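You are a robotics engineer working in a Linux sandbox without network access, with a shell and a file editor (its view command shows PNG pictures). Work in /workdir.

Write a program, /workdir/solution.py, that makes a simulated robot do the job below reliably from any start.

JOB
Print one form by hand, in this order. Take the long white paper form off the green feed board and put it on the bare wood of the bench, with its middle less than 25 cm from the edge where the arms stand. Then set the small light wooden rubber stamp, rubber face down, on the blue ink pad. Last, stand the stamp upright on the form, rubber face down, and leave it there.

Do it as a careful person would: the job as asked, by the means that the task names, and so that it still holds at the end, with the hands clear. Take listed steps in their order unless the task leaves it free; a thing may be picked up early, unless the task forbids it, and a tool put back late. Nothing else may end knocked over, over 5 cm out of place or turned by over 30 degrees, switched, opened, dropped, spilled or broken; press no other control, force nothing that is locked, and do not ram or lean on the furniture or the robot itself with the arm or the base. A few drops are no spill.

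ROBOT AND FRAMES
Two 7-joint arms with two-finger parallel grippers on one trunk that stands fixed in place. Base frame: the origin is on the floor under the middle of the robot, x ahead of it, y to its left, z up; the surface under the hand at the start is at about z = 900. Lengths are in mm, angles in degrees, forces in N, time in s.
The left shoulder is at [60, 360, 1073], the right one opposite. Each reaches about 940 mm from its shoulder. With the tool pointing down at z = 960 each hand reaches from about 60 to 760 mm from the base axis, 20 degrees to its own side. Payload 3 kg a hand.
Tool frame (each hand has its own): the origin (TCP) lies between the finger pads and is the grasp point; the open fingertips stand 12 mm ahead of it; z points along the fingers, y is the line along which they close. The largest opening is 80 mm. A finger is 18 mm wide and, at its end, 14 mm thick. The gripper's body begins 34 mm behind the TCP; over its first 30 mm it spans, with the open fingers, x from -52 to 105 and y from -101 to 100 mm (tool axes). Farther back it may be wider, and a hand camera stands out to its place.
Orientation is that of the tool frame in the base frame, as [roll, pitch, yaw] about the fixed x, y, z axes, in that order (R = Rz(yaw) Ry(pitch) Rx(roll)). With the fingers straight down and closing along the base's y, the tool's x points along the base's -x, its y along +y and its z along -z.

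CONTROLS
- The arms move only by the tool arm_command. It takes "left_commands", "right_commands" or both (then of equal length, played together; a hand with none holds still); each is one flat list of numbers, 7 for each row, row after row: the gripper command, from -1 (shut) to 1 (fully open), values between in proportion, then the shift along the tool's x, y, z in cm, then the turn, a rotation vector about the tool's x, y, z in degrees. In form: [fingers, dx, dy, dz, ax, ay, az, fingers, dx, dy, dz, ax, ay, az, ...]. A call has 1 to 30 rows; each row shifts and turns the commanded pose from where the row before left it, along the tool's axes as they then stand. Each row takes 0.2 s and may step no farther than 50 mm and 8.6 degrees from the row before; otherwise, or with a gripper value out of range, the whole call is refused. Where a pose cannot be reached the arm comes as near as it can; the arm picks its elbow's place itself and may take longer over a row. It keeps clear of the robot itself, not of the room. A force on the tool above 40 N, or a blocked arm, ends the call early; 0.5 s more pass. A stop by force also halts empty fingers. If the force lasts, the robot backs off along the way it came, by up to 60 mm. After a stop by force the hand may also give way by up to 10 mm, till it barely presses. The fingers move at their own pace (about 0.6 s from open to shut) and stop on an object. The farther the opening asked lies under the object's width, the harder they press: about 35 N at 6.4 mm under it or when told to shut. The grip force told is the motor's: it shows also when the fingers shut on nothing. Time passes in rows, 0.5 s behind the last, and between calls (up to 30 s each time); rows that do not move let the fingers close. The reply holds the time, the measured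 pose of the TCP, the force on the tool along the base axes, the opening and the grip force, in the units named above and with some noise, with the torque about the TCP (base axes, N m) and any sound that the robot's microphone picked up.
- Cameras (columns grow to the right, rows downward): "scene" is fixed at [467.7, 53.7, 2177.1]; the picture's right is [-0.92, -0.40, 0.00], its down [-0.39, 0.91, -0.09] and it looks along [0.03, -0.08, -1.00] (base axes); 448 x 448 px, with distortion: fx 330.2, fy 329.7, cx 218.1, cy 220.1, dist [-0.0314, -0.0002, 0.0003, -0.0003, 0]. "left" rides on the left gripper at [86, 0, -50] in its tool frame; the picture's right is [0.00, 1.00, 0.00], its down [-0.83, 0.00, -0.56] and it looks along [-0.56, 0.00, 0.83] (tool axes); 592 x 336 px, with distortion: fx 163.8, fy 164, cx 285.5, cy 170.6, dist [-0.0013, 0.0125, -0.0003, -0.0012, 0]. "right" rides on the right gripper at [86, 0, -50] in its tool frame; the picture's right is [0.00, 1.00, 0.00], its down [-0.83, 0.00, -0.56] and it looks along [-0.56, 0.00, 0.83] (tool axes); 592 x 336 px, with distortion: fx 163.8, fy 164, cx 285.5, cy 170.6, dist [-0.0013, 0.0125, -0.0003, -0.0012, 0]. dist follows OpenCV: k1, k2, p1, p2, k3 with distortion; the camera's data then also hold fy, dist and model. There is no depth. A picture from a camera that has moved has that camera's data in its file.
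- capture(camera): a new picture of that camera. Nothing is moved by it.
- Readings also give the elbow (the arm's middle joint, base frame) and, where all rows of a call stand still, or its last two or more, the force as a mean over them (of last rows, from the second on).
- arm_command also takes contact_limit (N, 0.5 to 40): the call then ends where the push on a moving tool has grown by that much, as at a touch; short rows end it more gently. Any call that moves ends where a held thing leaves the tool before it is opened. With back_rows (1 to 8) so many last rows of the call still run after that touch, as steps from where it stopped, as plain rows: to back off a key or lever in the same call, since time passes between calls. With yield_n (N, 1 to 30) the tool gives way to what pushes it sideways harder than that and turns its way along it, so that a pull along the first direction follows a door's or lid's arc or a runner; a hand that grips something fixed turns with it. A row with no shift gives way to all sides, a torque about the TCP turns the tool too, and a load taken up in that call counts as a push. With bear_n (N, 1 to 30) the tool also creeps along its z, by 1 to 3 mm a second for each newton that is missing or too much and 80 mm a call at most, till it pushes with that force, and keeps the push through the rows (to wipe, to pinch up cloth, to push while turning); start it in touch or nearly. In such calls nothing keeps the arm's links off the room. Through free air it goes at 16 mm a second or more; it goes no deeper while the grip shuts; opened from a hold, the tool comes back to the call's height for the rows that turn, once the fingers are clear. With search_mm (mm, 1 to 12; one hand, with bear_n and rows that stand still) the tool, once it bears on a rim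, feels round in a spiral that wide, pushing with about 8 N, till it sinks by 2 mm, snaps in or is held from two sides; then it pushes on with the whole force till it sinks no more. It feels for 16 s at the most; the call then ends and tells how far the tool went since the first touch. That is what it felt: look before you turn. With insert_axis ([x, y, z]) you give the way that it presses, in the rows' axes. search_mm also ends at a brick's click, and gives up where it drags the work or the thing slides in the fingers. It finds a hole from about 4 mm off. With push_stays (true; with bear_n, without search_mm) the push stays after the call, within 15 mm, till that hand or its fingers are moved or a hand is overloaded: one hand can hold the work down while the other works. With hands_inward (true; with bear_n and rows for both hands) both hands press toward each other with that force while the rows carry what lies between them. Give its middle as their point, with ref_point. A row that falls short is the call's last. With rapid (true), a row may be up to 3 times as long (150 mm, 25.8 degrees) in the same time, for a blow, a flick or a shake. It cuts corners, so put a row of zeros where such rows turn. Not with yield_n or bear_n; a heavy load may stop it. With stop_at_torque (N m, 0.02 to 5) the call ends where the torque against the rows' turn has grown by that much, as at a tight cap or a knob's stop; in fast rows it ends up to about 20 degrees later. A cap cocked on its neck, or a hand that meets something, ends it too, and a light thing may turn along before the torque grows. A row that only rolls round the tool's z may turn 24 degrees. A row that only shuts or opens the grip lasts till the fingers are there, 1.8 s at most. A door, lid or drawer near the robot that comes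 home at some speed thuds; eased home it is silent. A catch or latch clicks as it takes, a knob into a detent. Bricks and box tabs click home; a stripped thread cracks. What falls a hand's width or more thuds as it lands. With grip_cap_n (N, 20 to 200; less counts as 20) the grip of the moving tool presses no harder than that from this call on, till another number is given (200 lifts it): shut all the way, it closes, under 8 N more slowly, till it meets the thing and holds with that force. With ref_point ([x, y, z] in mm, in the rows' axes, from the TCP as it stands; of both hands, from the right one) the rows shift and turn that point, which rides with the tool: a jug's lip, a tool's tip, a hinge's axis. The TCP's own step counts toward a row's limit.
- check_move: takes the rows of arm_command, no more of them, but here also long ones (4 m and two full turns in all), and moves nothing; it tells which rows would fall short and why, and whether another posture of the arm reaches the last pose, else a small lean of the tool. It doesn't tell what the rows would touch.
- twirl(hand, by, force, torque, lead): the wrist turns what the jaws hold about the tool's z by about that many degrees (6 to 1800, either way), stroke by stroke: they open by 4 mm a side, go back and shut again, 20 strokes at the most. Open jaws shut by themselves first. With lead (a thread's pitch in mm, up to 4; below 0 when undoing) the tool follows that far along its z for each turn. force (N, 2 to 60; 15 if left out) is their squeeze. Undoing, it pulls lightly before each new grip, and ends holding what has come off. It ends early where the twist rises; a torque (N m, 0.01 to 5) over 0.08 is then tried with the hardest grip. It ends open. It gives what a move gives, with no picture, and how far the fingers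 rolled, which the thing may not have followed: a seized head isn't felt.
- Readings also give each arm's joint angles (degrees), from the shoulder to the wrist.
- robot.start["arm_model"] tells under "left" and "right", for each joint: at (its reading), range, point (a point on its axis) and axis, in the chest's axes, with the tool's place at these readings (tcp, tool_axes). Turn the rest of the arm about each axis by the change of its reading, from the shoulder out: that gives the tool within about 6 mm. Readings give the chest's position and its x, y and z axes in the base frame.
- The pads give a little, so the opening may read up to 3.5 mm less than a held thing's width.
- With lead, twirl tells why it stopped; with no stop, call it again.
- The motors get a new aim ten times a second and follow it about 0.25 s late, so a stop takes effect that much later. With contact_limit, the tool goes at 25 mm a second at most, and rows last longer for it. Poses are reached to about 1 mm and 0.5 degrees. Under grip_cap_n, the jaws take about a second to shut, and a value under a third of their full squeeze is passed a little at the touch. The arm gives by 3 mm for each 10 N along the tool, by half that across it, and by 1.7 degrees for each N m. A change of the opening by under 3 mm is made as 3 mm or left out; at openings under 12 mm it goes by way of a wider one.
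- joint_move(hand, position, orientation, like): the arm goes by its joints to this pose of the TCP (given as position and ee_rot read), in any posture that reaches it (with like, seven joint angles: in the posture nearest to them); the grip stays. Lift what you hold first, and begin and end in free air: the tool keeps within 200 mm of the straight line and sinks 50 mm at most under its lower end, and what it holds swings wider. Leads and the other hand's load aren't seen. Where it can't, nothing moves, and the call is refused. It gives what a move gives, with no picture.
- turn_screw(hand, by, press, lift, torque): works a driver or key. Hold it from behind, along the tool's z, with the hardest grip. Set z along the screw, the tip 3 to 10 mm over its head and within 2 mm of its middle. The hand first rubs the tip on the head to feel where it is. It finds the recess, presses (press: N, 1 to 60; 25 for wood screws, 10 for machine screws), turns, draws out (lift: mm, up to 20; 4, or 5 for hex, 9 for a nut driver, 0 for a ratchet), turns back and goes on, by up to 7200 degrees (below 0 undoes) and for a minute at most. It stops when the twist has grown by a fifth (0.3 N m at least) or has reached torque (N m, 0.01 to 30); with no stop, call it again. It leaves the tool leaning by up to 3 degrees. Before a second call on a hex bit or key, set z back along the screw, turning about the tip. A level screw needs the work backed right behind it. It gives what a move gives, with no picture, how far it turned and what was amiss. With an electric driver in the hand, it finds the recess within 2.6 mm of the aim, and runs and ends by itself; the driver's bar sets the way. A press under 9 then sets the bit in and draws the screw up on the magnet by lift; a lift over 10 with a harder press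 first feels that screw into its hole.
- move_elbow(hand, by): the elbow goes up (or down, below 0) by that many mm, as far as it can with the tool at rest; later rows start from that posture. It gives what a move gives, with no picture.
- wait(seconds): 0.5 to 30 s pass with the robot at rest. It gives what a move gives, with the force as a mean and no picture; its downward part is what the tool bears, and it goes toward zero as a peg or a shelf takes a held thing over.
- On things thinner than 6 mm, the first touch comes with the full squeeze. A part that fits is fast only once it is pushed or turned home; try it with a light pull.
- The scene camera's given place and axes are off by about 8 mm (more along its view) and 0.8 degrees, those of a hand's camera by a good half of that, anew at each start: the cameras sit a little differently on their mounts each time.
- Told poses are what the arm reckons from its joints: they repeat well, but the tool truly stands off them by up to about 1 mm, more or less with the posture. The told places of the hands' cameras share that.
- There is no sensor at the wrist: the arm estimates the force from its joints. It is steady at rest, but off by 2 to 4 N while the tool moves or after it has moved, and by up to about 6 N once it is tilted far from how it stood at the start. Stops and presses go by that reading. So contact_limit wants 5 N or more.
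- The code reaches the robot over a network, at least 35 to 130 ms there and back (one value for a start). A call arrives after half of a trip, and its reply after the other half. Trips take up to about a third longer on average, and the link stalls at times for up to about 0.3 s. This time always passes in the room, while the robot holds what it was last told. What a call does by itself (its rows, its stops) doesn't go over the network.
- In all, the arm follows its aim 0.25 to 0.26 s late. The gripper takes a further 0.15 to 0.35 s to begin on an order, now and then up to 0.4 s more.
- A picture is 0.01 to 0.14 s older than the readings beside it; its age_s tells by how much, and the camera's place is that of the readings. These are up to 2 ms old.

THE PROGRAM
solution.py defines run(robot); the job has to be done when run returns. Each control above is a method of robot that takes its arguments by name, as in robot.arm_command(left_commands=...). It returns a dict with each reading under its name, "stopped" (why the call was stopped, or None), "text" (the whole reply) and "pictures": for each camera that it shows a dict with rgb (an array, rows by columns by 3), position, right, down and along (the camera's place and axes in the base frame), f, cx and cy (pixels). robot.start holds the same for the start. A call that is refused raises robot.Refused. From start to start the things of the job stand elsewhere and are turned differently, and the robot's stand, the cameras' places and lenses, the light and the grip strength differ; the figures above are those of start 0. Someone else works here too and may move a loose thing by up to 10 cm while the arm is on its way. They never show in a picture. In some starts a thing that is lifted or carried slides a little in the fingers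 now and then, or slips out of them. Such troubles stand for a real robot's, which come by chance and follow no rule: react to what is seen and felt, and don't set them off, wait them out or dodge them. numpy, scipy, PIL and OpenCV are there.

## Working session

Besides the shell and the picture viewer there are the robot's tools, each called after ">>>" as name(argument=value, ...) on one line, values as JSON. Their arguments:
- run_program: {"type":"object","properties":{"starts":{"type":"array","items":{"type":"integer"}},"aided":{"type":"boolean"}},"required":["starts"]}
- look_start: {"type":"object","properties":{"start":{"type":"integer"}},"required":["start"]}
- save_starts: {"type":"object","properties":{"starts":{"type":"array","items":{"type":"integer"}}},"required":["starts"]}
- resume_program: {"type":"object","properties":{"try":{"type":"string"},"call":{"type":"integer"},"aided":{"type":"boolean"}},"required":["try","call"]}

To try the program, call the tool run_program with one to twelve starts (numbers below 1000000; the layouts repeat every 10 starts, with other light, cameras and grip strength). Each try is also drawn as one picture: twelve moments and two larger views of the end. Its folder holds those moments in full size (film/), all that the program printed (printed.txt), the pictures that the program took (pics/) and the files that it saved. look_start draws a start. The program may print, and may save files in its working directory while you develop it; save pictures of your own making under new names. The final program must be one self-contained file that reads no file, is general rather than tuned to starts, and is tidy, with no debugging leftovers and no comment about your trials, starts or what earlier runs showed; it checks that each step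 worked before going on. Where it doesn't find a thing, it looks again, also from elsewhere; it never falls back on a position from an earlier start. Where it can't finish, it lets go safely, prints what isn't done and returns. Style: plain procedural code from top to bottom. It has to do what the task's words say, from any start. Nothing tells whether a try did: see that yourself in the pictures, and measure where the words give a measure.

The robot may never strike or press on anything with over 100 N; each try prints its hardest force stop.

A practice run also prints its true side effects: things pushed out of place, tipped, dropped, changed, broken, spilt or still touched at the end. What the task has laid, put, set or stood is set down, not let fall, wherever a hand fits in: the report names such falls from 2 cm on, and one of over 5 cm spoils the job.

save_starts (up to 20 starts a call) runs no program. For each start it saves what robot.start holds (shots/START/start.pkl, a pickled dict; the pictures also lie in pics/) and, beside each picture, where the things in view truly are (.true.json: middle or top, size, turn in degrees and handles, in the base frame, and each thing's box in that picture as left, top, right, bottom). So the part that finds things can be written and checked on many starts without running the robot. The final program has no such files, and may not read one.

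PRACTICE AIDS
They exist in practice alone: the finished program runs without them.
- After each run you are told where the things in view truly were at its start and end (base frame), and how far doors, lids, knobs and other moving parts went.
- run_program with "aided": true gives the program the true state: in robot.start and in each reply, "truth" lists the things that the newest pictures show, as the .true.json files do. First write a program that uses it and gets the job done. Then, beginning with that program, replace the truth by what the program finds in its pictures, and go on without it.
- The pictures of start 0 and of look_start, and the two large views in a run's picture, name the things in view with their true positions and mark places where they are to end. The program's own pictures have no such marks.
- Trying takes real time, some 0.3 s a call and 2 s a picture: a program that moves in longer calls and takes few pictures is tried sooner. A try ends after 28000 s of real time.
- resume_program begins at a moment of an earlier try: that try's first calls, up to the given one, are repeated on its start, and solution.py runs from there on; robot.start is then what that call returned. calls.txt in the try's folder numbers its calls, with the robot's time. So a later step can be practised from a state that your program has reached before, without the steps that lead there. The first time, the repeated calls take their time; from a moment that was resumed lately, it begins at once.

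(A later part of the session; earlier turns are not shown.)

```bash
cd /workdir && wc -l dev/main.py && sed -n 1,420p dev/main.py
```

```text
1150 dev/main.py
"""Print one form by hand: lay the form on the bench, ink the stamp, stand it on the form.

Lengths are in mm and angles in degrees, in the base frame. The axes of a thing or a tool are the
columns of a matrix. Everything is located with the two hand cameras.
"""
import cv2
import numpy as np
from scipy.optimize import least_squares, minimize
from scipy.spatial.transform import Rotation

UP = np.array([0.0, 0.0, 1.0])
SIDE = {"left": 1, "right": -1}
OTHER = {"left": "right", "right": "left"}

# Heights and sizes of the things.
BENCH = 900.0
PAD_TOP = BENCH + 14
BOARD_TOP = BENCH + 86
FORM = np.array([400.0, 160.0])
BOARD = np.array([550.0, 260.0])
PAD = np.array([96.0, 58.0])
TIN = np.array([110.0, 216.0])   # the pad's tin, with room for its open lid on either side
KNOB = 61.0                      # from the stamp's rubber face to the widest part of its knob

# The stamp's shape, as the corners of three convex parts, and the ways in which it can rest.
CIRCLE = np.linspace(0, 2 * np.pi, 16, endpoint=False)
BLOCK = np.array([[x, y, z] for z in (15.5, 4.5) for x in (-30, 30) for y in (-14.5, 14.5)])
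RUBBER = BLOCK[4:] * [0.95, 0.9, 0]
NECK = np.array([[r * np.cos(a), r * np.sin(a), z] for z, r in ((15.5, 8.5), (37, 7.7)) for a in CIRCLE])
BULB = np.array([[r * np.cos(a), r * np.sin(a), z] for a in CIRCLE
                 for z, r in ((36, 7.7), (55, 14.2), (61, 15.2), (67, 14.4), (73, 9.5), (78, 1))])
RESTS = (([0, 0], 0.0), ([90, 0], 15.5), ([0, 110], 30.0))   # turns about x and y, height of the foot
ON_A_TOP = np.diag([5.0, 5, 5, 10, 10, 10])[[0, 1, 5]]       # shifts and turns that a fit may try
ANY_WAY = np.diag([4.0, 4, 4, 6, 6, 8])

# Standard colours, to which every picture is brought.
WOOD = np.array([120.0, 96.0, 74.0])
WHITE = np.array([235.0, 232.0, 228.0])

CELL = 5.0            # of the map of the bench
CARRY_HEIGHT = 30.0   # of the stamp's face over the bench, where the way is clear

readings = {}   # the latest readings
opening = {}    # the opening last asked of each hand
cameras = {}    # each hand camera's mounting error and colours
known = {}      # the bench's edge, and where the things were last seen


class Unfinished(Exception):
    """The job cannot go on."""


# ---------------------------------------------------------------- geometry

def turn(axes, degrees):
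    return Rotation.from_euler(axes, degrees, degrees=True).as_matrix()


def angle_between(axes, other):
    return np.degrees(Rotation.from_matrix(axes.T @ other).magnitude())


def heading_of(vector):
    return float(np.degrees(np.arctan2(vector[1], vector[0])))


def tilt_of(axes):
    return float(np.degrees(np.arccos(np.clip(axes[2, 2], -1, 1))))


def wrap(angle, period=360):
    return (angle + period / 2) % period - period / 2


def at_height(point, z):
    return np.array([point[0], point[1], z])


def ramp(values, low, high):
    return np.clip((values - low) / (high - low), 0, 1)


def grid(x0, x1, y0, y1, z, step):
    x, y = np.meshgrid(np.arange(x0, x1, step), np.arange(y0, y1, step), indexing="ij")
    return np.stack([x, y, np.full(x.shape, float(z))], -1)


def outside(points, rectangle, size):
    """How far the points lie outside a level rectangle; below 0 inside it."""
    local = (points - rectangle["middle"]) @ turn("z", rectangle["yaw"])
    return (np.abs(local[..., :2]) - size / 2).max(-1)


def inward(points):
    """Distance from the bench's front edge."""
    return (points - known["edge"]) @ turn("z", known["bench yaw"])[:, 0]


# ---------------------------------------------------------------- arms

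def pose(hand):
    return np.array(readings[hand + "_position"], float), turn("xyz", readings[hand + "_ee_rot"])


def tool(heading, lean=0.0, roll=0.0):
    """Tool axes: fingers down, leant toward the heading, then rolled about the fingers."""
    return turn("z", heading) @ turn("y", -lean) @ np.diag([-1.0, 1.0, -1.0]) @ turn("z", roll)


def shoulder(hand):
    return np.array([60.0, 360.0 * SIDE[hand], 1073.0])


def bearing(hand, point):
    return heading_of(point - shoulder(hand))


def slack(hand, points, axes):
    """How far the wrist stays from full stretch and from full fold with the tool in this pose."""
    wrist = points - 207 * axes[:, 2] - shoulder(hand)
    along = wrist @ axes[:, 2]
    span = np.hypot(along, np.sqrt(np.maximum((wrist ** 2).sum(-1) - along ** 2, 0)) - 88)
    return np.minimum(719 - span, span - 225)


def rows_through(hand, poses, step, twist):
    point, axes = pose(hand)
    rows = []
    for goal, goal_axes in poses:
        swing = Rotation.from_matrix(axes.T @ goal_axes).as_rotvec(degrees=True)
        count = int(max(np.linalg.norm(goal - point) / step, np.linalg.norm(swing) / twist)) + 1
        for i in range(count):
            now = axes @ Rotation.from_rotvec(swing * i / count, degrees=True).as_matrix()
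            rows.append([opening[hand] / 40 - 1, *((goal - point) @ now / count / 10), *(swing / count)])
        point, axes = goal, goal_axes
    return rows


def play(robot, hand, rows, **options):
    """Run the rows; False if they were stopped."""
    for first in range(0, len(rows), 30):
        commands = [float(value) for row in rows[first:first + 30] for value in row]
        readings.update(robot.arm_command(**{hand + "_commands": commands}, **options))
        if readings["stopped"]:
            return False
    return True


def move(robot, hand, *poses, step=45.0, twist=8.0, **options):
    """Take the tool through the poses in straight lines; True if it got there."""
    ran = play(robot, hand, rows_through(hand, poses, step, twist), **options)
    point, axes = pose(hand)
    return ran and np.linalg.norm(point - poses[-1][0]) < 6 and angle_between(axes, poses[-1][1]) < 3


def set_fingers(robot, hand, width):
    opening[hand] = width
    play(robot, hand, [[width / 40 - 1, 0, 0, 0, 0, 0, 0]] * 2)


def rise(robot, hand, z):
    point, axes = pose(hand)
    return point[2] >= z or move(robot, hand, (at_height(point, z), axes), step=30)


def hover(robot, hand, point, axes):
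    """Take the empty hand to a pose over the bench by a high way, or by its joints if that falls short."""
    start, start_axes = pose(hand)
    way = []
    if np.linalg.norm((point - start)[:2]) > 130 or angle_between(start_axes, axes) > 100:
        level = BENCH + 210
        way = [(at_height(start, max(start[2], level)), start_axes)]
        if angle_between(start_axes, axes) > 100:
            between = at_height((start + point) / 2, max(point[2], level))
            way.append((between, tool(bearing(hand, between))))
        way.append((at_height(point, max(point[2], level)), axes))
    if move(robot, hand, *way, (point, axes)):
        return True
    rise(robot, hand, BENCH + 210)
    above = at_height(point, max(point[2], BENCH + 230))
    try:
        readings.update(robot.joint_move(hand=hand, position=above.tolist(), like=known[hand + " posture"],
                                         orientation=Rotation.from_matrix(axes).as_euler("xyz", degrees=True).tolist()))
    except robot.Refused:
        return False
    return move(robot, hand, (point, axes))


def park(robot, hand, aside=380.0):
    """Put the hand high up on its own side, from where it overlooks the front of the bench."""
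    point = np.array([270.0, aside * SIDE[hand], BENCH + 400])
    if np.linalg.norm(pose(hand)[0] - point) > 10:
        opening[hand] = 80
        if not hover(robot, hand, point, tool(0)):
            raise Unfinished(f"the {hand} arm cannot get out of the way")


# ---------------------------------------------------------------- cameras

def project(view, points):
    """Pixels of base frame points; far outside the picture for points that are not in view."""
    local = (points - view["eye"]) @ view["axes"].T
    depth = np.maximum(local[..., 2], 1e-3)
    x, y = local[..., 0] / depth, local[..., 1] / depth
    r = np.minimum(x * x + y * y, 6.0)
    k1, k2, p1, p2, k3 = view["dist"]
    gain = 1 + r * (k1 + r * (k2 + r * k3))
    lens = np.stack([x * gain + 2 * p1 * x * y + p2 * (r + 2 * x * x),
                     y * gain + 2 * p2 * x * y + p1 * (r + 2 * y * y)], -1)
    return np.clip(lens * view["focal"] + view["middle"], -2000, 2000)


def unproject(view, pixels, z):
    """Where the pixels' lines of sight meet the level z."""
    lens = (np.asarray(pixels, float).reshape(-1, 1, 2) - view["middle"]) / view["focal"]
    flat = cv2.undistortPointsIter(lens, np.eye(3), view["dist"], None, None, (cv2.TERM_CRITERIA_COUNT, 30, 0))
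    rays = np.c_[flat[:, 0], np.ones(len(flat))] @ view["axes"]
    return view["eye"] + rays * (z - view["eye"][2]) / np.minimum(rays[:, 2:], -1e-3)


def sample(view, image, points):
    """The image's values at a grid of base frame points, and which of the points are in sight."""
    pixels = project(view, points).astype(np.float32)
    return cv2.remap(image, pixels, None, cv2.INTER_LINEAR), cv2.remap(view["free"], pixels, None, cv2.INTER_NEAREST) > 0


def paint(view, points, image, value, origin=(0, 0), zoom=1):
    """Fill the outline of a convex body in an image."""
    pixels = ((project(view, points) - origin + 0.5) * zoom - 0.5) * 16
    cv2.fillConvexPoly(image, cv2.convexHull(pixels.round().astype(np.int32)), value, cv2.LINE_8, 4)


def remount(view, error):
    """The view with its camera shifted and turned along its own axes."""
    twist = Rotation.from_rotvec(error[3:], degrees=True).as_matrix()
    return dict(view, eye=view["eye"] + error[:3] @ view["axes"], axes=twist @ view["axes"])


def snapshot(robot, hand):
    """An uncorrected view from a hand at rest; "free" marks the pixels that the hand does not hide."""
    readings.update(robot.wait(seconds=0.5))
    picture = robot.capture(camera=hand)["pictures"][hand]
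    free = np.ones(picture["rgb"].shape[:2], np.uint8)
    free[int(0.6 * len(free)):] = 0
    return {"rgb": picture["rgb"].astype(np.float32), "free": free, "eye": np.array(picture["position"], float),
            "axes": np.array([picture["right"], picture["down"], picture["along"]], float),
            "focal": np.array([picture["f"], picture.get("fy", picture["f"])]),
            "middle": np.array([picture["cx"], picture["cy"]]),
            "dist": np.array(picture.get("dist", np.zeros(5)), float),
            "hand": pose(hand), "width": readings[hand + "_grip_width"]}


def bench_yellow(rgb, wood):
    """For each pixel, by how much red may exceed blue in the bench's wood; more where the light is strong."""
    usual, strong = np.percentile(wood[:, 0] - wood[:, 2], [40, 90])
    nearby = cv2.medianBlur(np.clip(rgb[..., 0] - rgb[..., 2], 0, 255).astype(np.uint8), 141)
    return np.maximum(1.15 * nearby.astype(np.float32), float(min(strong, 1.27 * usual)))


def develop(view, hand):
    """The view with its mounting error taken out, in standard colours and exposed by the wood in it."""
    error, gains, gamma = cameras[hand]
    view = remount(view, error)
    point, axes = view["hand"]
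    free = np.ones_like(view["free"])
    free[int(0.86 * len(free)):] = 0
    for side in (1, -1):
        finger = np.array([[x, side * (view["width"] / 2 + y), z] for x in (-13, 13)
                           for y, z in ((-2, 15), (18, 15), (-2, -34), (36, -34))])
        paint(view, point + finger @ axes.T, free, 0)
    view["free"] = free
    rgb = cv2.GaussianBlur((gains * view["rgb"] ** gamma).astype(np.float32), (0, 0), 0.7) + 1
    colours, seen = sample(view, rgb, grid(200, 640, -700, 600, BENCH, 6))
    wood = colours[seen & is_wood(colours)]
    if len(wood) < 200:
        wood = WOOD[None] * [1.05, 1, 0.95]
    exposure = float(np.clip(WOOD[1] / np.median(wood[:, 1]), 0.75, 1.3))
    return dict(view, rgb=rgb * exposure, yellow=bench_yellow(rgb, wood) * exposure)


def look(robot, hand):
    return develop(snapshot(robot, hand), hand)


def wood_colour(view):
    colours, seen = sample(view, view["rgb"], grid(280, 460, -600, 500, BENCH, 8))
    return np.median(colours[seen], axis=0)


def learn_colours(views):
    """Channel gains and a gamma that bring a camera's white and wood to their standard colours."""
    wood = np.median([wood_colour(view) for view in views], axis=0)
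    pixels = np.concatenate([cv2.blur(view["rgb"], (3, 3)).reshape(-1, 3) for view in views])
    light = pixels.sum(1)
    white = np.median(pixels[light >= np.percentile(light, 98.5)], axis=0)
    gamma = np.log(WOOD[1] / WHITE[1]) / np.log(wood[1] / white[1])
    share = 0.4 if white.max() > 250 else 0.2   # a clipped white tells less about the colour cast
    return (WHITE / white ** gamma) ** (1 - share) * (WOOD / wood ** gamma) ** share, gamma


def match_grain(views):
    """Marks in the bench's wood that two views share: (first view, second view, pixels in each)."""
    step, half, search = 1.5, 16, 14
    rim = half + search
    x, y, _ = np.mean([view["eye"] for view in views], axis=0)
    points = grid(x - 200, x + 360, y - 350, y + 350, BENCH, step)
    details, usable, matches = [], [], []
    for view in views:
        rgb, seen = sample(view, view["rgb"], points)
        grey = np.log(rgb.mean(2) + 10)
        details.append(cv2.GaussianBlur(grey, (0, 0), 1.5) - cv2.GaussianBlur(grey, (0, 0), 8))
        wooden = np.abs(np.log(cv2.blur(rgb, (3, 3)) + 10) - np.log(wood_colour(view) + 10)).max(2) < 0.6
        mask = cv2.erode((seen & wooden).astype(np.uint8), np.ones((2 * half + 7, 2 * half + 7)))
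        usable.append(np.pad(mask[rim:-rim, rim:-rim], rim))
    for i, j in zip(*np.triu_indices(len(views), 1)):
        marks = cv2.goodFeaturesToTrack(details[i], 60, 0.01, 16, mask=usable[i] & usable[j], blockSize=11)
        found = []
        for col, row in [] if marks is None else marks[:, 0].astype(int):
            patch = details[i][row - half:row + half + 1, col - half:col + half + 1]
            around = details[j][row - rim:row + rim + 1, col - rim:col + rim + 1]
            likeness = cv2.matchTemplate(around, patch, cv2.TM_CCOEFF_NORMED)
            _, best, _, (c, r) = cv2.minMaxLoc(likeness)
            if best > 0.75 and min(r, c) > 0 and max(r, c) < 2 * search:
                fine = [(a - b) / (2 * (a + b - 2 * best) - 1e-9)
                        for a, b in (likeness[[r - 1, r + 1], c], likeness[r, [c - 1, c + 1]])]
                shift = step * np.array([r - search + fine[0], c - search + fine[1], 0])
                found.append([points[row, col], points[row, col] + shift])
        if found:
            found = np.array(found)
            matches.append((i, j, project(views[i], found[:, 0]), project(views[j], found[:, 1])))
    return matches


def mounting_error(views):
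    """The camera's error that makes the views agree on the bench, and on how many marks they then agree."""
    error, agreed = np.zeros(6), 0
    for softness in (4.0, 1.0):
        matches = match_grain([remount(view, error) for view in views])
        if not matches:
            break

        def gaps(trial):
            moved = [remount(view, trial) for view in views]
            return np.concatenate([unproject(moved[i], a, BENCH) - unproject(moved[j], b, BENCH)
                                   for i, j, a, b in matches])[:, :2]

        error = least_squares(lambda e: np.r_[gaps(e).ravel(), e / [5, 5, 5, 0.6, 0.6, 0.6]], error,
                              loss="cauchy", f_scale=softness, x_scale=[1, 1, 1, 0.2, 0.2, 0.2]).x
        agreed = int((np.linalg.norm(gaps(error), axis=1) < 2).sum())
    return error, agreed


def calibrate(robot, hand):
    """Learn a hand camera's mounting and colours from views of the bench; returns the view from the park."""
    views = []
    for x, y, z, heading in ((400, 270, 240, 55), (360, 330, 280, 30)):
        for sense in (-1, 1):
            hover(robot, hand, np.array([x, y * SIDE[hand], BENCH + z]), tool(sense * heading * SIDE[hand]))
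            views.append(snapshot(robot, hand))
        park(robot, hand)
        views.append(snapshot(robot, hand))
        error, agreed = mounting_error(views)
        if agreed >= 40:
            cameras[hand] = (error, *learn_colours(views))
            return develop(views[-1], hand)
    raise Unfinished(f"the {hand} camera does not show the bench clearly")


# ---------------------------------------------------------------- colours, each as a level from 0 to 1

def is_wood(rgb):
    r, g, b = np.moveaxis(np.log(rgb + 1), -1, 0)
    return (np.abs(r + b - 2 * g) < 0.16) & (np.abs(r - b - 0.55) < 0.35) & (np.abs(g - np.log(0.9 * WOOD[1])) < 0.48)


def light_wood(view):
    r, g, b = cv2.split(view["rgb"])
    lit = ramp((r - b) / view["yellow"], 1.05, 1.45) * ramp(b / r, 0.82, 0.76)
    shaded = ramp(b / r, 0.52, 0.44) * ramp(r, 35, 50)
    orange = ramp((g - b) / np.maximum(r - b, 5), 0.25, 0.35) * ramp(g / r, 0.95, 0.91)
    overexposed = ramp(r, 205, 222) * ramp(g / r, 0.85, 0.9) * ramp(b / r, 0.83, 0.77)
    return np.maximum(np.maximum(lit, shaded) * orange, overexposed)


def wood_glare(view):
    r, g, b = cv2.split(view["rgb"])
    return ramp(g, 160, 190) * ramp(b / r, 0.92, 0.86)


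def stamp_rubber(view):
    """Red while it is dry, blue once it is inked."""
    r, g, b = cv2.split(view["rgb"])
    return np.maximum(ramp(g / r, 0.62, 0.52) * ramp((g - b) / np.maximum(r - b, 5), 0.3, 0.2), ramp(b / r, 1.05, 1.3))


def ink_blue(view):
    r, g, b = cv2.split(view["rgb"])
    return ramp(b - r, 15, 75) * ramp((g - r) / np.maximum(b - r, 10), 0.12, 0.24)


def paper_white(view):
    r, g, b = cv2.split(view["rgb"])
    return (ramp(np.minimum(r, b), 120, 210) * ramp(np.abs(r - b) / (r + b), 0.15, 0.08)
            * ramp((2 * g - r - b) / g, 0.15, 0.07))


def board_green(view):
    r, g, b = cv2.split(view["rgb"])
    return (ramp((2 * g - r - b) / g, 0.03, 0.07) * ramp(g, 100, 130) * ramp(g, 235, 210)
            * ramp((g - r) / g, -0.07, -0.03) * ramp(b / g, 0.73, 0.83))


def without(view, level):
    """The view with the pixels of some colour, and their fringe, counted as out of sight."""
    return dict(view, free=view["free"] * (cv2.dilate(level, np.ones((5, 5))) < 0.7))


# ---------------------------------------------------------------- flat things

def search_rectangle(view, level, size, z, area, beside=None):
```

```bash
cd /workdir && sed -n 420,800p dev/main.py
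```

```text
def search_rectangle(view, level, size, z, area, beside=None):
    """The rectangle that the level fills best, with a score up to 1. beside: a colour that borders on it."""
    step, band = size.max() / 60, size.min() / 6
    points = grid(*area, z, step)
    values, seen = sample(view, level, points)
    signed = (2 * values - 1) * seen
    neighbour = None if beside is None else sample(view, beside, points)[0] * seen
    span = int(np.hypot(*(size + 2 * band)) / 2 / step) + 1
    offsets = grid(-span, span + 1, -span, span + 1, 0, 1) * step
    best = {"score": -np.inf}
    for yaw in range(0, 180, 4):
        out = outside(offsets, {"middle": 0, "yaw": yaw}, size)
        inside, rim = (out < 0).astype(np.float32), ((out > 0) & (out < band)).astype(np.float32)
        score = cv2.filter2D(signed, -1, (inside / inside.sum() - rim / rim.sum()) / 2, borderType=cv2.BORDER_CONSTANT)
        if neighbour is not None:
            share = cv2.filter2D(neighbour, -1, rim / rim.sum(), borderType=cv2.BORDER_CONSTANT)
            score *= ramp(share, -0.15, 0.15)
        cell = np.unravel_index(score.argmax(), score.shape)
        if score[cell] > best["score"]:
            best = {"middle": points[cell], "yaw": float(yaw), "score": float(score[cell])}
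    return best


def find_edges(view, level, points, normals, reach):
    """Where the level drops along each normal, within reach of its point, and where it clearly does."""
    steps = np.linspace(-reach - 3, reach + 3, 61)
    values, seen = sample(view, level, points[:, None] + normals[:, None] * steps[:, None])
    width = max(2, round(3 / (steps[1] - steps[0])))
    drop = (values[:, :-2 * width] - values[:, 2 * width:]) * (seen[:, :-2 * width] & seen[:, 2 * width:])
    drop = cv2.GaussianBlur(drop, (2 * width + 1, 1), 0)
    return points + normals * steps[width + drop.argmax(1), None], drop.max(1) > 0.2


def fit_rectangle(view, level, guess, size):
    """The guess refined on its edges, with its size as seen and the share of each side that was found."""
    normals = np.repeat([[1.0, 0, 0], [-1, 0, 0], [0, 1, 0], [0, -1, 0]], 20, axis=0)
    outline = normals + np.tile(np.linspace(-0.9, 0.9, 20), 4)[:, None] * np.cross(UP, normals)
    z = guess["middle"][2]
    fit = np.r_[guess["middle"][:2], guess["yaw"], size]
    for reach in (size.min() / 6, size.min() / 12):
        axes = turn("z", fit[2])
        points = at_height(fit, z) + (outline * at_height(fit[3:] / 2, 0)) @ axes.T
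        edges, clear = find_edges(view, level, points, normals @ axes.T, reach)

        def gaps(trial):
            local = (edges - at_height(trial, z)) @ turn("z", trial[2])
            return (local * normals).sum(1) - np.abs(normals[:, :2]) @ trial[3:] / 2

        start = fit
        fit = least_squares(lambda f: np.r_[gaps(f)[clear], 0.3 * (f[3:] - size), 0.02 * (f - start)], start,
                            loss="cauchy", f_scale=reach / 5).x
    found = (clear & (np.abs(gaps(fit)) < size.min() / 25)).reshape(4, -1).mean(1)
    return dict(guess, middle=at_height(fit, z), yaw=fit[2], size=fit[3:], found=found)


def well_seen(rectangle, size, least_score):
    """Whether a short and a long side were found, with the right size and colour between the sides."""
    found = rectangle["found"]
    return (rectangle["score"] > least_score and found[:2].max() >= 0.5 and found[2:].max() >= 0.5
            and found.sum() >= 1.5 and np.abs(rectangle["size"] - size).max() < 0.13 * size.min())


def find_pad(view):
    level, view = ink_blue(view), without(view, light_wood(view))
    points = grid(130, 720, -850, 600, PAD_TOP, 4)
    values, seen = sample(view, level, points)
    blue = cv2.blur(values * seen, (13, 13))
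    x, y, _ = points[np.unravel_index(blue.argmax(), blue.shape)]
    guess = search_rectangle(view, level, PAD, PAD_TOP, (x - 120, x + 120, y - 120, y + 120))
    pad = fit_rectangle(view, level, guess, PAD)
    return pad if well_seen(pad, PAD, 0.33) else None


def find_form_on_board(view):
    level = paper_white(view) ** 2   # squared, since the pale board is half white itself
    guess = search_rectangle(view, level, FORM, BOARD_TOP, (450, 1300, -750, 500), board_green(view))
    form = fit_rectangle(view, level, guess, FORM)
    return form if well_seen(form, FORM, 0.45) else None


def find_form_on_bench(view):
    level = paper_white(view)
    guess = search_rectangle(view, level, FORM, BENCH, (50, 900, -750, 700))
    form = fit_rectangle(view, level, guess, FORM)
    return form if well_seen(form, FORM, 0.45) else None


def follow_form(view):
    """The form on the bench, from a low view that may show no more than two of its sides."""
    level, view = paper_white(view), without(view, light_wood(view))
    x, y, _ = last = known["form"]["middle"]
    form = fit_rectangle(view, level, search_rectangle(view, level, FORM, BENCH, (x - 340, x + 340, y - 340, y + 340)), FORM)
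    if form["found"][:2].max() < 0.5:
        lengthwise = turn("z", form["yaw"])[:, 0]
        form["middle"] = form["middle"] + lengthwise * ((last - form["middle"]) @ lengthwise)
    sides = form["found"] >= 0.2
    clear = form["score"] > 0.25 and sides[2:].any() and sides.sum() >= 2 and np.abs(form["size"] - FORM).max() < 12
    return form if clear else None


def find_board(view):
    level, view = board_green(view), without(view, paper_white(view))
    board = fit_rectangle(view, level, search_rectangle(view, level, BOARD, BOARD_TOP, (400, 1400, -850, 500)), BOARD)
    return board if well_seen(board, BOARD, 0.3) else None


def find_bench_edge(views):
    """The bench's front edge, as the line where the wood's colour sets in: a point of it and the bench's yaw."""
    levels = [np.clip(view["rgb"][..., 0] - view["rgb"][..., 2], 0, 45) for view in views]
    best, edge = 10.0, None
    for yaw in np.arange(-15, 15.1, 0.5):
        points = grid(60, 420, -350, 351, BENCH, 3)[:, ::4] @ turn("z", yaw).T
        total = count = 0
        for view, level in zip(views, levels):
            values, seen = sample(view, level, points)
            both = seen[4:] & seen[:-4]
            total, count = total + ((values[4:] - values[:-4]) * both).sum(1), count + both.sum(1)
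        onset = cv2.GaussianBlur(total / np.maximum(count, 40), (1, 5), 0).ravel()
        if onset.max() > best:
            best, edge = onset.max(), (turn("z", yaw) @ [66 + 3 * onset.argmax(), 0, BENCH], float(yaw))
    return edge


# ---------------------------------------------------------------- the stamp

def stamp_patch(view, foot, axes):
    """The part of the view around the stamp, enlarged, with each pixel's likeness to each kind of surface."""
    pixels = project(view, foot + np.vstack([BLOCK, BULB]) @ axes.T)
    extent, limit = np.ptp(pixels, axis=0).max(), np.array(view["free"].shape[::-1])
    low = np.clip(pixels.min(0) - extent / 2, 0, limit - 4).astype(int)
    high = np.clip(pixels.max(0) + extent / 2, low + 4, limit).astype(int)
    zoom = int(np.clip(100 / max(extent, 1), 1, 4))
    crop = np.s_[low[1]:high[1], low[0]:high[0]]
    part = dict(view, rgb=view["rgb"][crop], yellow=view["yellow"][crop])
    wood, glare, rubber = (cv2.resize(colour(part), None, fx=zoom, fy=zoom)
                           for colour in (light_wood, wood_glare, stamp_rubber))
    return {"origin": low, "zoom": zoom, "likeness": [wood, wood, wood, np.maximum(wood, glare), rubber],
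            "merit": [0, np.maximum(wood - 0.5, -0.1), wood - 0.5, np.maximum(wood, 0.7 * glare) - 0.5, rubber - 0.5],
            "free": cv2.resize(view["free"][crop], None, fx=zoom, fy=zoom, interpolation=cv2.INTER_NEAREST)}


def draw_stamp(view, patch, foot, axes):
    """The kinds of surface: 1 a side that may bear a label, 2 the handle, 3 flat wood that may glare, 4 rubber."""
    image = np.zeros_like(patch["free"])
    x, _, z = (view["eye"] - foot) @ axes
    handle, block = [(NECK, 2), (BULB, 2)], [(BLOCK, 1)]
    if abs(x) > 40:
        block.append((BLOCK[BLOCK[:, 0] * x > 0], 3))
    if z > 20:
        block.append((BLOCK[:4], 3))
    for part, value in block + handle if z > 0 else handle + block + [(RUBBER, 4)]:
        paint(view, foot + part @ axes.T, image, value, patch["origin"], patch["zoom"])
    return image


def stamp_score(view, patch, foot, axes):
    image = draw_stamp(view, patch, foot, axes) * patch["free"]
    return float(sum(patch["merit"][kind][image == kind].sum() for kind in (1, 2, 3, 4)))


def fit_stamp(view, foot, axes, freedom):
    """The stamp's pose refined on its outline, how well it matches (up to 1) and how much of it is in sight."""
    patch = stamp_patch(view, foot, axes)

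    def moved(amounts):
        change = amounts @ freedom
        turned = Rotation.from_rotvec(change[3:], degrees=True).as_matrix() @ axes
        return foot + change[:3] + KNOB * (axes - turned)[:, 2], turned

    best = np.zeros(len(freedom))
    for spread in (1.0, 0.4):
        simplex = best + spread * np.eye(len(best) + 1, len(best), -1)
        best = minimize(lambda amounts: -stamp_score(view, patch, *moved(amounts)), best, method="Nelder-Mead",
                        options={"initial_simplex": simplex, "xatol": 0.04, "fatol": np.inf}).x
    foot, axes = moved(best)
    whole = draw_stamp(view, patch, foot, axes)
    image = whole * patch["free"]
    shown = np.choose(image, patch["likeness"]) * patch["free"]
    near = cv2.distanceTransform((image == 0).astype(np.uint8), cv2.DIST_L2, 3) < 0.3 * np.sqrt((image > 0).sum())
    match = shown[image > 0].sum() / max((image > 1).sum() + shown[near & (image < 2)].sum(), 1)
    outlines = [project(view, foot + part @ axes.T) for part in (BLOCK, BULB)]
    framed = min(((corners > 0) & (corners < view["free"].shape[::-1])).all(1).mean() for corners in outlines)
    return {"foot": foot, "axes": axes, "knob": foot + KNOB * axes[:, 2], "match": float(match),
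            "visible": framed * (image > 0).sum() / max((whole > 0).sum(), 1)}


def surface_under(point):
    on_pad = known.get("pad") is not None and outside(point, known["pad"], PAD) < 0
    return PAD_TOP if on_pad else BENCH


def bench_share(view, point):
    """How much of what the view shows around the point is bare wood, the form or the pad's tin."""
    ring = at_height(point, BENCH) + np.multiply.outer([50, 70, 90], np.c_[np.cos(CIRCLE), np.sin(CIRCLE), 0 * CIRCLE])
    colours, seen = sample(view, view["rgb"], ring)
    belongs = is_wood(colours)
    for name, size in (("pad", TIN), ("form", FORM)):
        if name in known:
            belongs |= outside(ring, known[name], size) < 0
    return (belongs & seen).sum() / max(seen.sum(), 1)


def find_stamp(view):
    """The stamp, or None: standing anywhere on the bench, or lying not far from where it was last."""
    count, _, stats, middles = cv2.connectedComponentsWithStats((light_wood(view) > 0.5) * view["free"])
    fits = []
    for i in range(1, count):
        spot = unproject(view, middles[i], BENCH + 35)[0]
        local = view["axes"] @ (spot - view["eye"])
        area = stats[i, cv2.CC_STAT_AREA] * local[2] ** 3 / np.linalg.norm(local) / view["focal"].prod()
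        if not (500 < area < 5000 and -30 < inward(spot) < 520 and abs(spot[1]) < 750):
            continue
        strayed = np.linalg.norm((spot - known["stamp"]["foot"])[:2]) if "stamp" in known else 500
        for tumble, height in RESTS if strayed < 220 else RESTS[:1]:
            guesses = []
            for yaw in range(0, 360 if height else 180, 20):
                axes = turn("z", yaw) @ turn("xy", tumble)
                for up in (36, 50):   # the middle of the whole stamp, and of its handle alone
                    z = surface_under(spot) + height + up * axes[2, 2]
                    guesses.append((unproject(view, middles[i], z)[0] - up * axes[:, 2], axes))
            patch = stamp_patch(view, *guesses[0])
            guesses.sort(key=lambda guess: -stamp_score(view, patch, *guess))
            for guess in guesses[:3]:
                fit = fit_stamp(view, *guess, ON_A_TOP)
                share = bench_share(view, fit["foot"])
                if fit["visible"] > 0.8 and fit["match"] > 0.76 and share > 0.5:
                    rank = fit["match"] + 0.4 * min(share, 0.7) - min(strayed, 500) / 2500 - (0.03 if height else 0)
                    fits.append(dict(fit, rank=rank))
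    return max(fits, key=lambda fit: fit["rank"], default=None)


def stands_on(stamp, rectangle, size, margin):
    corners = stamp["foot"] + BLOCK @ stamp["axes"].T
    return tilt_of(stamp["axes"]) < 8 and outside(corners, rectangle, size).max() < -margin


# ---------------------------------------------------------------- finding things and free room

MAP = grid(100, 780, -850, 700, BENCH, CELL)


def update_map(views):
    """Note where the views show bare wood; what none of them shows stays as it was."""
    shown, bare = np.zeros(MAP.shape[:2], bool), np.zeros(MAP.shape[:2], bool)
    for view in views:
        colours, seen = sample(view, view["rgb"], MAP)
        sight = MAP - view["eye"]
        seen &= np.hypot(sight[..., 0], sight[..., 1]) < -1.7 * sight[..., 2]
        shown, bare = shown | seen, bare | (seen & is_wood(colours))
    bare = cv2.morphologyEx(bare.astype(np.uint8), cv2.MORPH_CLOSE, np.ones((6, 6))) > 0
    known["bare"] = np.where(shown, bare, known.get("bare", False))


def clearance(free):
    """For each cell of the map, the distance to the nearest cell of the bench that is not free."""
    return CELL * cv2.distanceTransform((free | (inward(MAP) < 20)).astype(np.uint8), cv2.DIST_L2, 5)


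def map_value(values, points):
    cells = np.round((points - MAP[0, 0])[..., :2] / CELL).astype(int)
    return values[np.clip(cells[..., 0], 0, len(values) - 1), np.clip(cells[..., 1], 0, values.shape[1] - 1)]


def near_stamp(radius):
    return np.linalg.norm((MAP - known["stamp"]["foot"])[..., :2], axis=-1) < radius


def best_of(views, finder, measure):
    return max(filter(None, map(finder, views)), key=lambda thing: thing[measure], default=None)


def search(robot, name, finder, first_hand):
    """Look for a thing from one place after another, with both hands."""
    for x, y, z, heading in ((330, 330, 340, 0), (480, 200, 300, 0), (330, 520, 260, 20), (280, 100, 260, -30)):
        for hand in (first_hand, OTHER[first_hand]):
            park(robot, OTHER[hand])
            opening[hand] = 80
            hover(robot, hand, np.array([x, y * SIDE[hand], BENCH + z]), tool(heading * SIDE[hand]))
            found = finder(look(robot, hand))
            if found is not None:
                return found
    raise Unfinished(f"the {name} cannot be found")


def survey(robot, views=None):
    """From both parks: where the bench is bare, and where the pad, the laid form and the stamp are."""
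    if views is None:
        for hand in SIDE:
            park(robot, hand)
        views = [look(robot, hand) for hand in SIDE]
    update_map(views)
    known["pad"] = best_of(views, find_pad, "score") or search(robot, "ink pad", find_pad, "right")
    if "form" in known:
        known["form"] = best_of(views, find_form_on_bench, "score") or search(robot, "form", find_form_on_bench, "left")
    known["stamp"] = best_of(views, find_stamp, "rank") or search(robot, "stamp", find_stamp, "left")


def get_bearings(robot):
    for hand in SIDE:
        known[hand + " posture"] = list(readings[hand + "_joint angles"])
    views = [calibrate(robot, hand) for hand in SIDE]
    edge = find_bench_edge(views) or search(robot, "bench's edge", lambda view: find_bench_edge([view]), "right")
    known["edge"], known["bench yaw"] = edge
    survey(robot, views)


# ---------------------------------------------------------------- step 1: the form

def across(form):
    """The direction across the form that leads away from the robot."""
    direction = turn("z", form["yaw"])[:, 1]
    return direction * np.sign(direction[0])


def sheet_poses(hand, origin, direction, steps):
    """Poses of a hand that pinches a sheet by its faces, from (ahead, up, lean) steps."""
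    return [(origin + ahead * direction + up * UP, tool(heading_of(direction), lean, 90 * SIDE[hand]))
            for ahead, up, lean in steps]


def pinch_poses(hand, edge, direction):
    """Over the form's edge, before it and around it; then up, till the sheet hangs flat from upright fingers."""
    return sheet_poses(hand, edge, direction, ((-45, 110, 55), (-29, 35, 60), (14, 10, 60),
                                               (0, 65, 47), (-45, 125, 25), (-160, 175, 0)))


def laying_poses(hand, middle):
    """Far edge down first, then back and down so that the sheet rolls out; last, out from under it."""
    return sheet_poses(hand, middle, turn("z", known["bench yaw"])[:, 0], (
        (70, 265, -2), (70, 165, 0), (45, 148, 10), (15, 125, 18), (-25, 90, 25), (-50, 55, 30), (-65, 32, 30),
        (-105, 34, 30), (-95, 130, 15)))


def least_slack(hand, poses):
    return min(slack(hand, point, axes) for point, axes in poses)


def stamping_slack(hand, points):
    """The slack of an upright hand that works the stamp at these points, from its grip up to its first look."""
    return np.minimum(*(slack(hand, points * [1, 1, 0] + (BENCH + z) * UP, tool(0)) for z in (60, 170)))


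def choose_form_place(hand):
    """The middle of a clear stretch along the front edge that this hand and the pad's hand both reach."""
    room = clearance(known["bare"] & (outside(MAP, known["pad"], TIN) > 0) & ~near_stamp(40))
    axes = turn("z", known["bench yaw"])
    sheet = grid(-80, 81, -200, 201, 0, 20) @ axes.T
    pad_hand = max(SIDE, key=lambda h: stamping_slack(h, known["pad"]["middle"]))

    def merit(middle):
        reach = min(least_slack(hand, laying_poses(hand, middle)), stamping_slack(pad_hand, middle))
        apart = abs(middle[1] + 100 * SIDE[pad_hand])   # leave the middle free for handing the stamp over
        return 3 * min(map_value(room, middle + sheet).min(), 40) + 2 * min(reach, 35) - 0.1 * apart

    return max((known["edge"] + axes @ [125, along, 0] for along in range(-400, 401, 10)), key=merit)


def view_form_on_board(robot):
    """The form and the board as seen from close by, or None if the form is not on the board."""
    hand, point, heading = "right", np.array([500.0, -200.0, BENCH + 340]), 0.0
    for attempt in range(5):
        park(robot, OTHER[hand])
        opening[hand] = 80
        hover(robot, hand, point, tool(heading, 15))
        view = look(robot, hand)
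        form = find_form_on_board(view)
        board = form and find_board(view)
        if board and (attempt or form["found"].min() >= 0.5):
            return form, board
        if form:
            point = at_height(form["middle"] - (230 + 30 * attempt) * across(form), BENCH + 300)
            heading = heading_of(across(form))
            hand = max(SIDE, key=lambda h: min(slack(h, point, tool(heading, 15)), 30) + (h == hand))
        else:
            hand = OTHER[hand]
            point, heading = np.array([520.0, 60.0 * attempt * SIDE[hand], BENCH + 320]), -20.0 * SIDE[hand]
    return None


def pinch_form(robot, form, edge):
    """Take the form by its overhanging edge and lift it; returns the hand that holds it, or None."""
```

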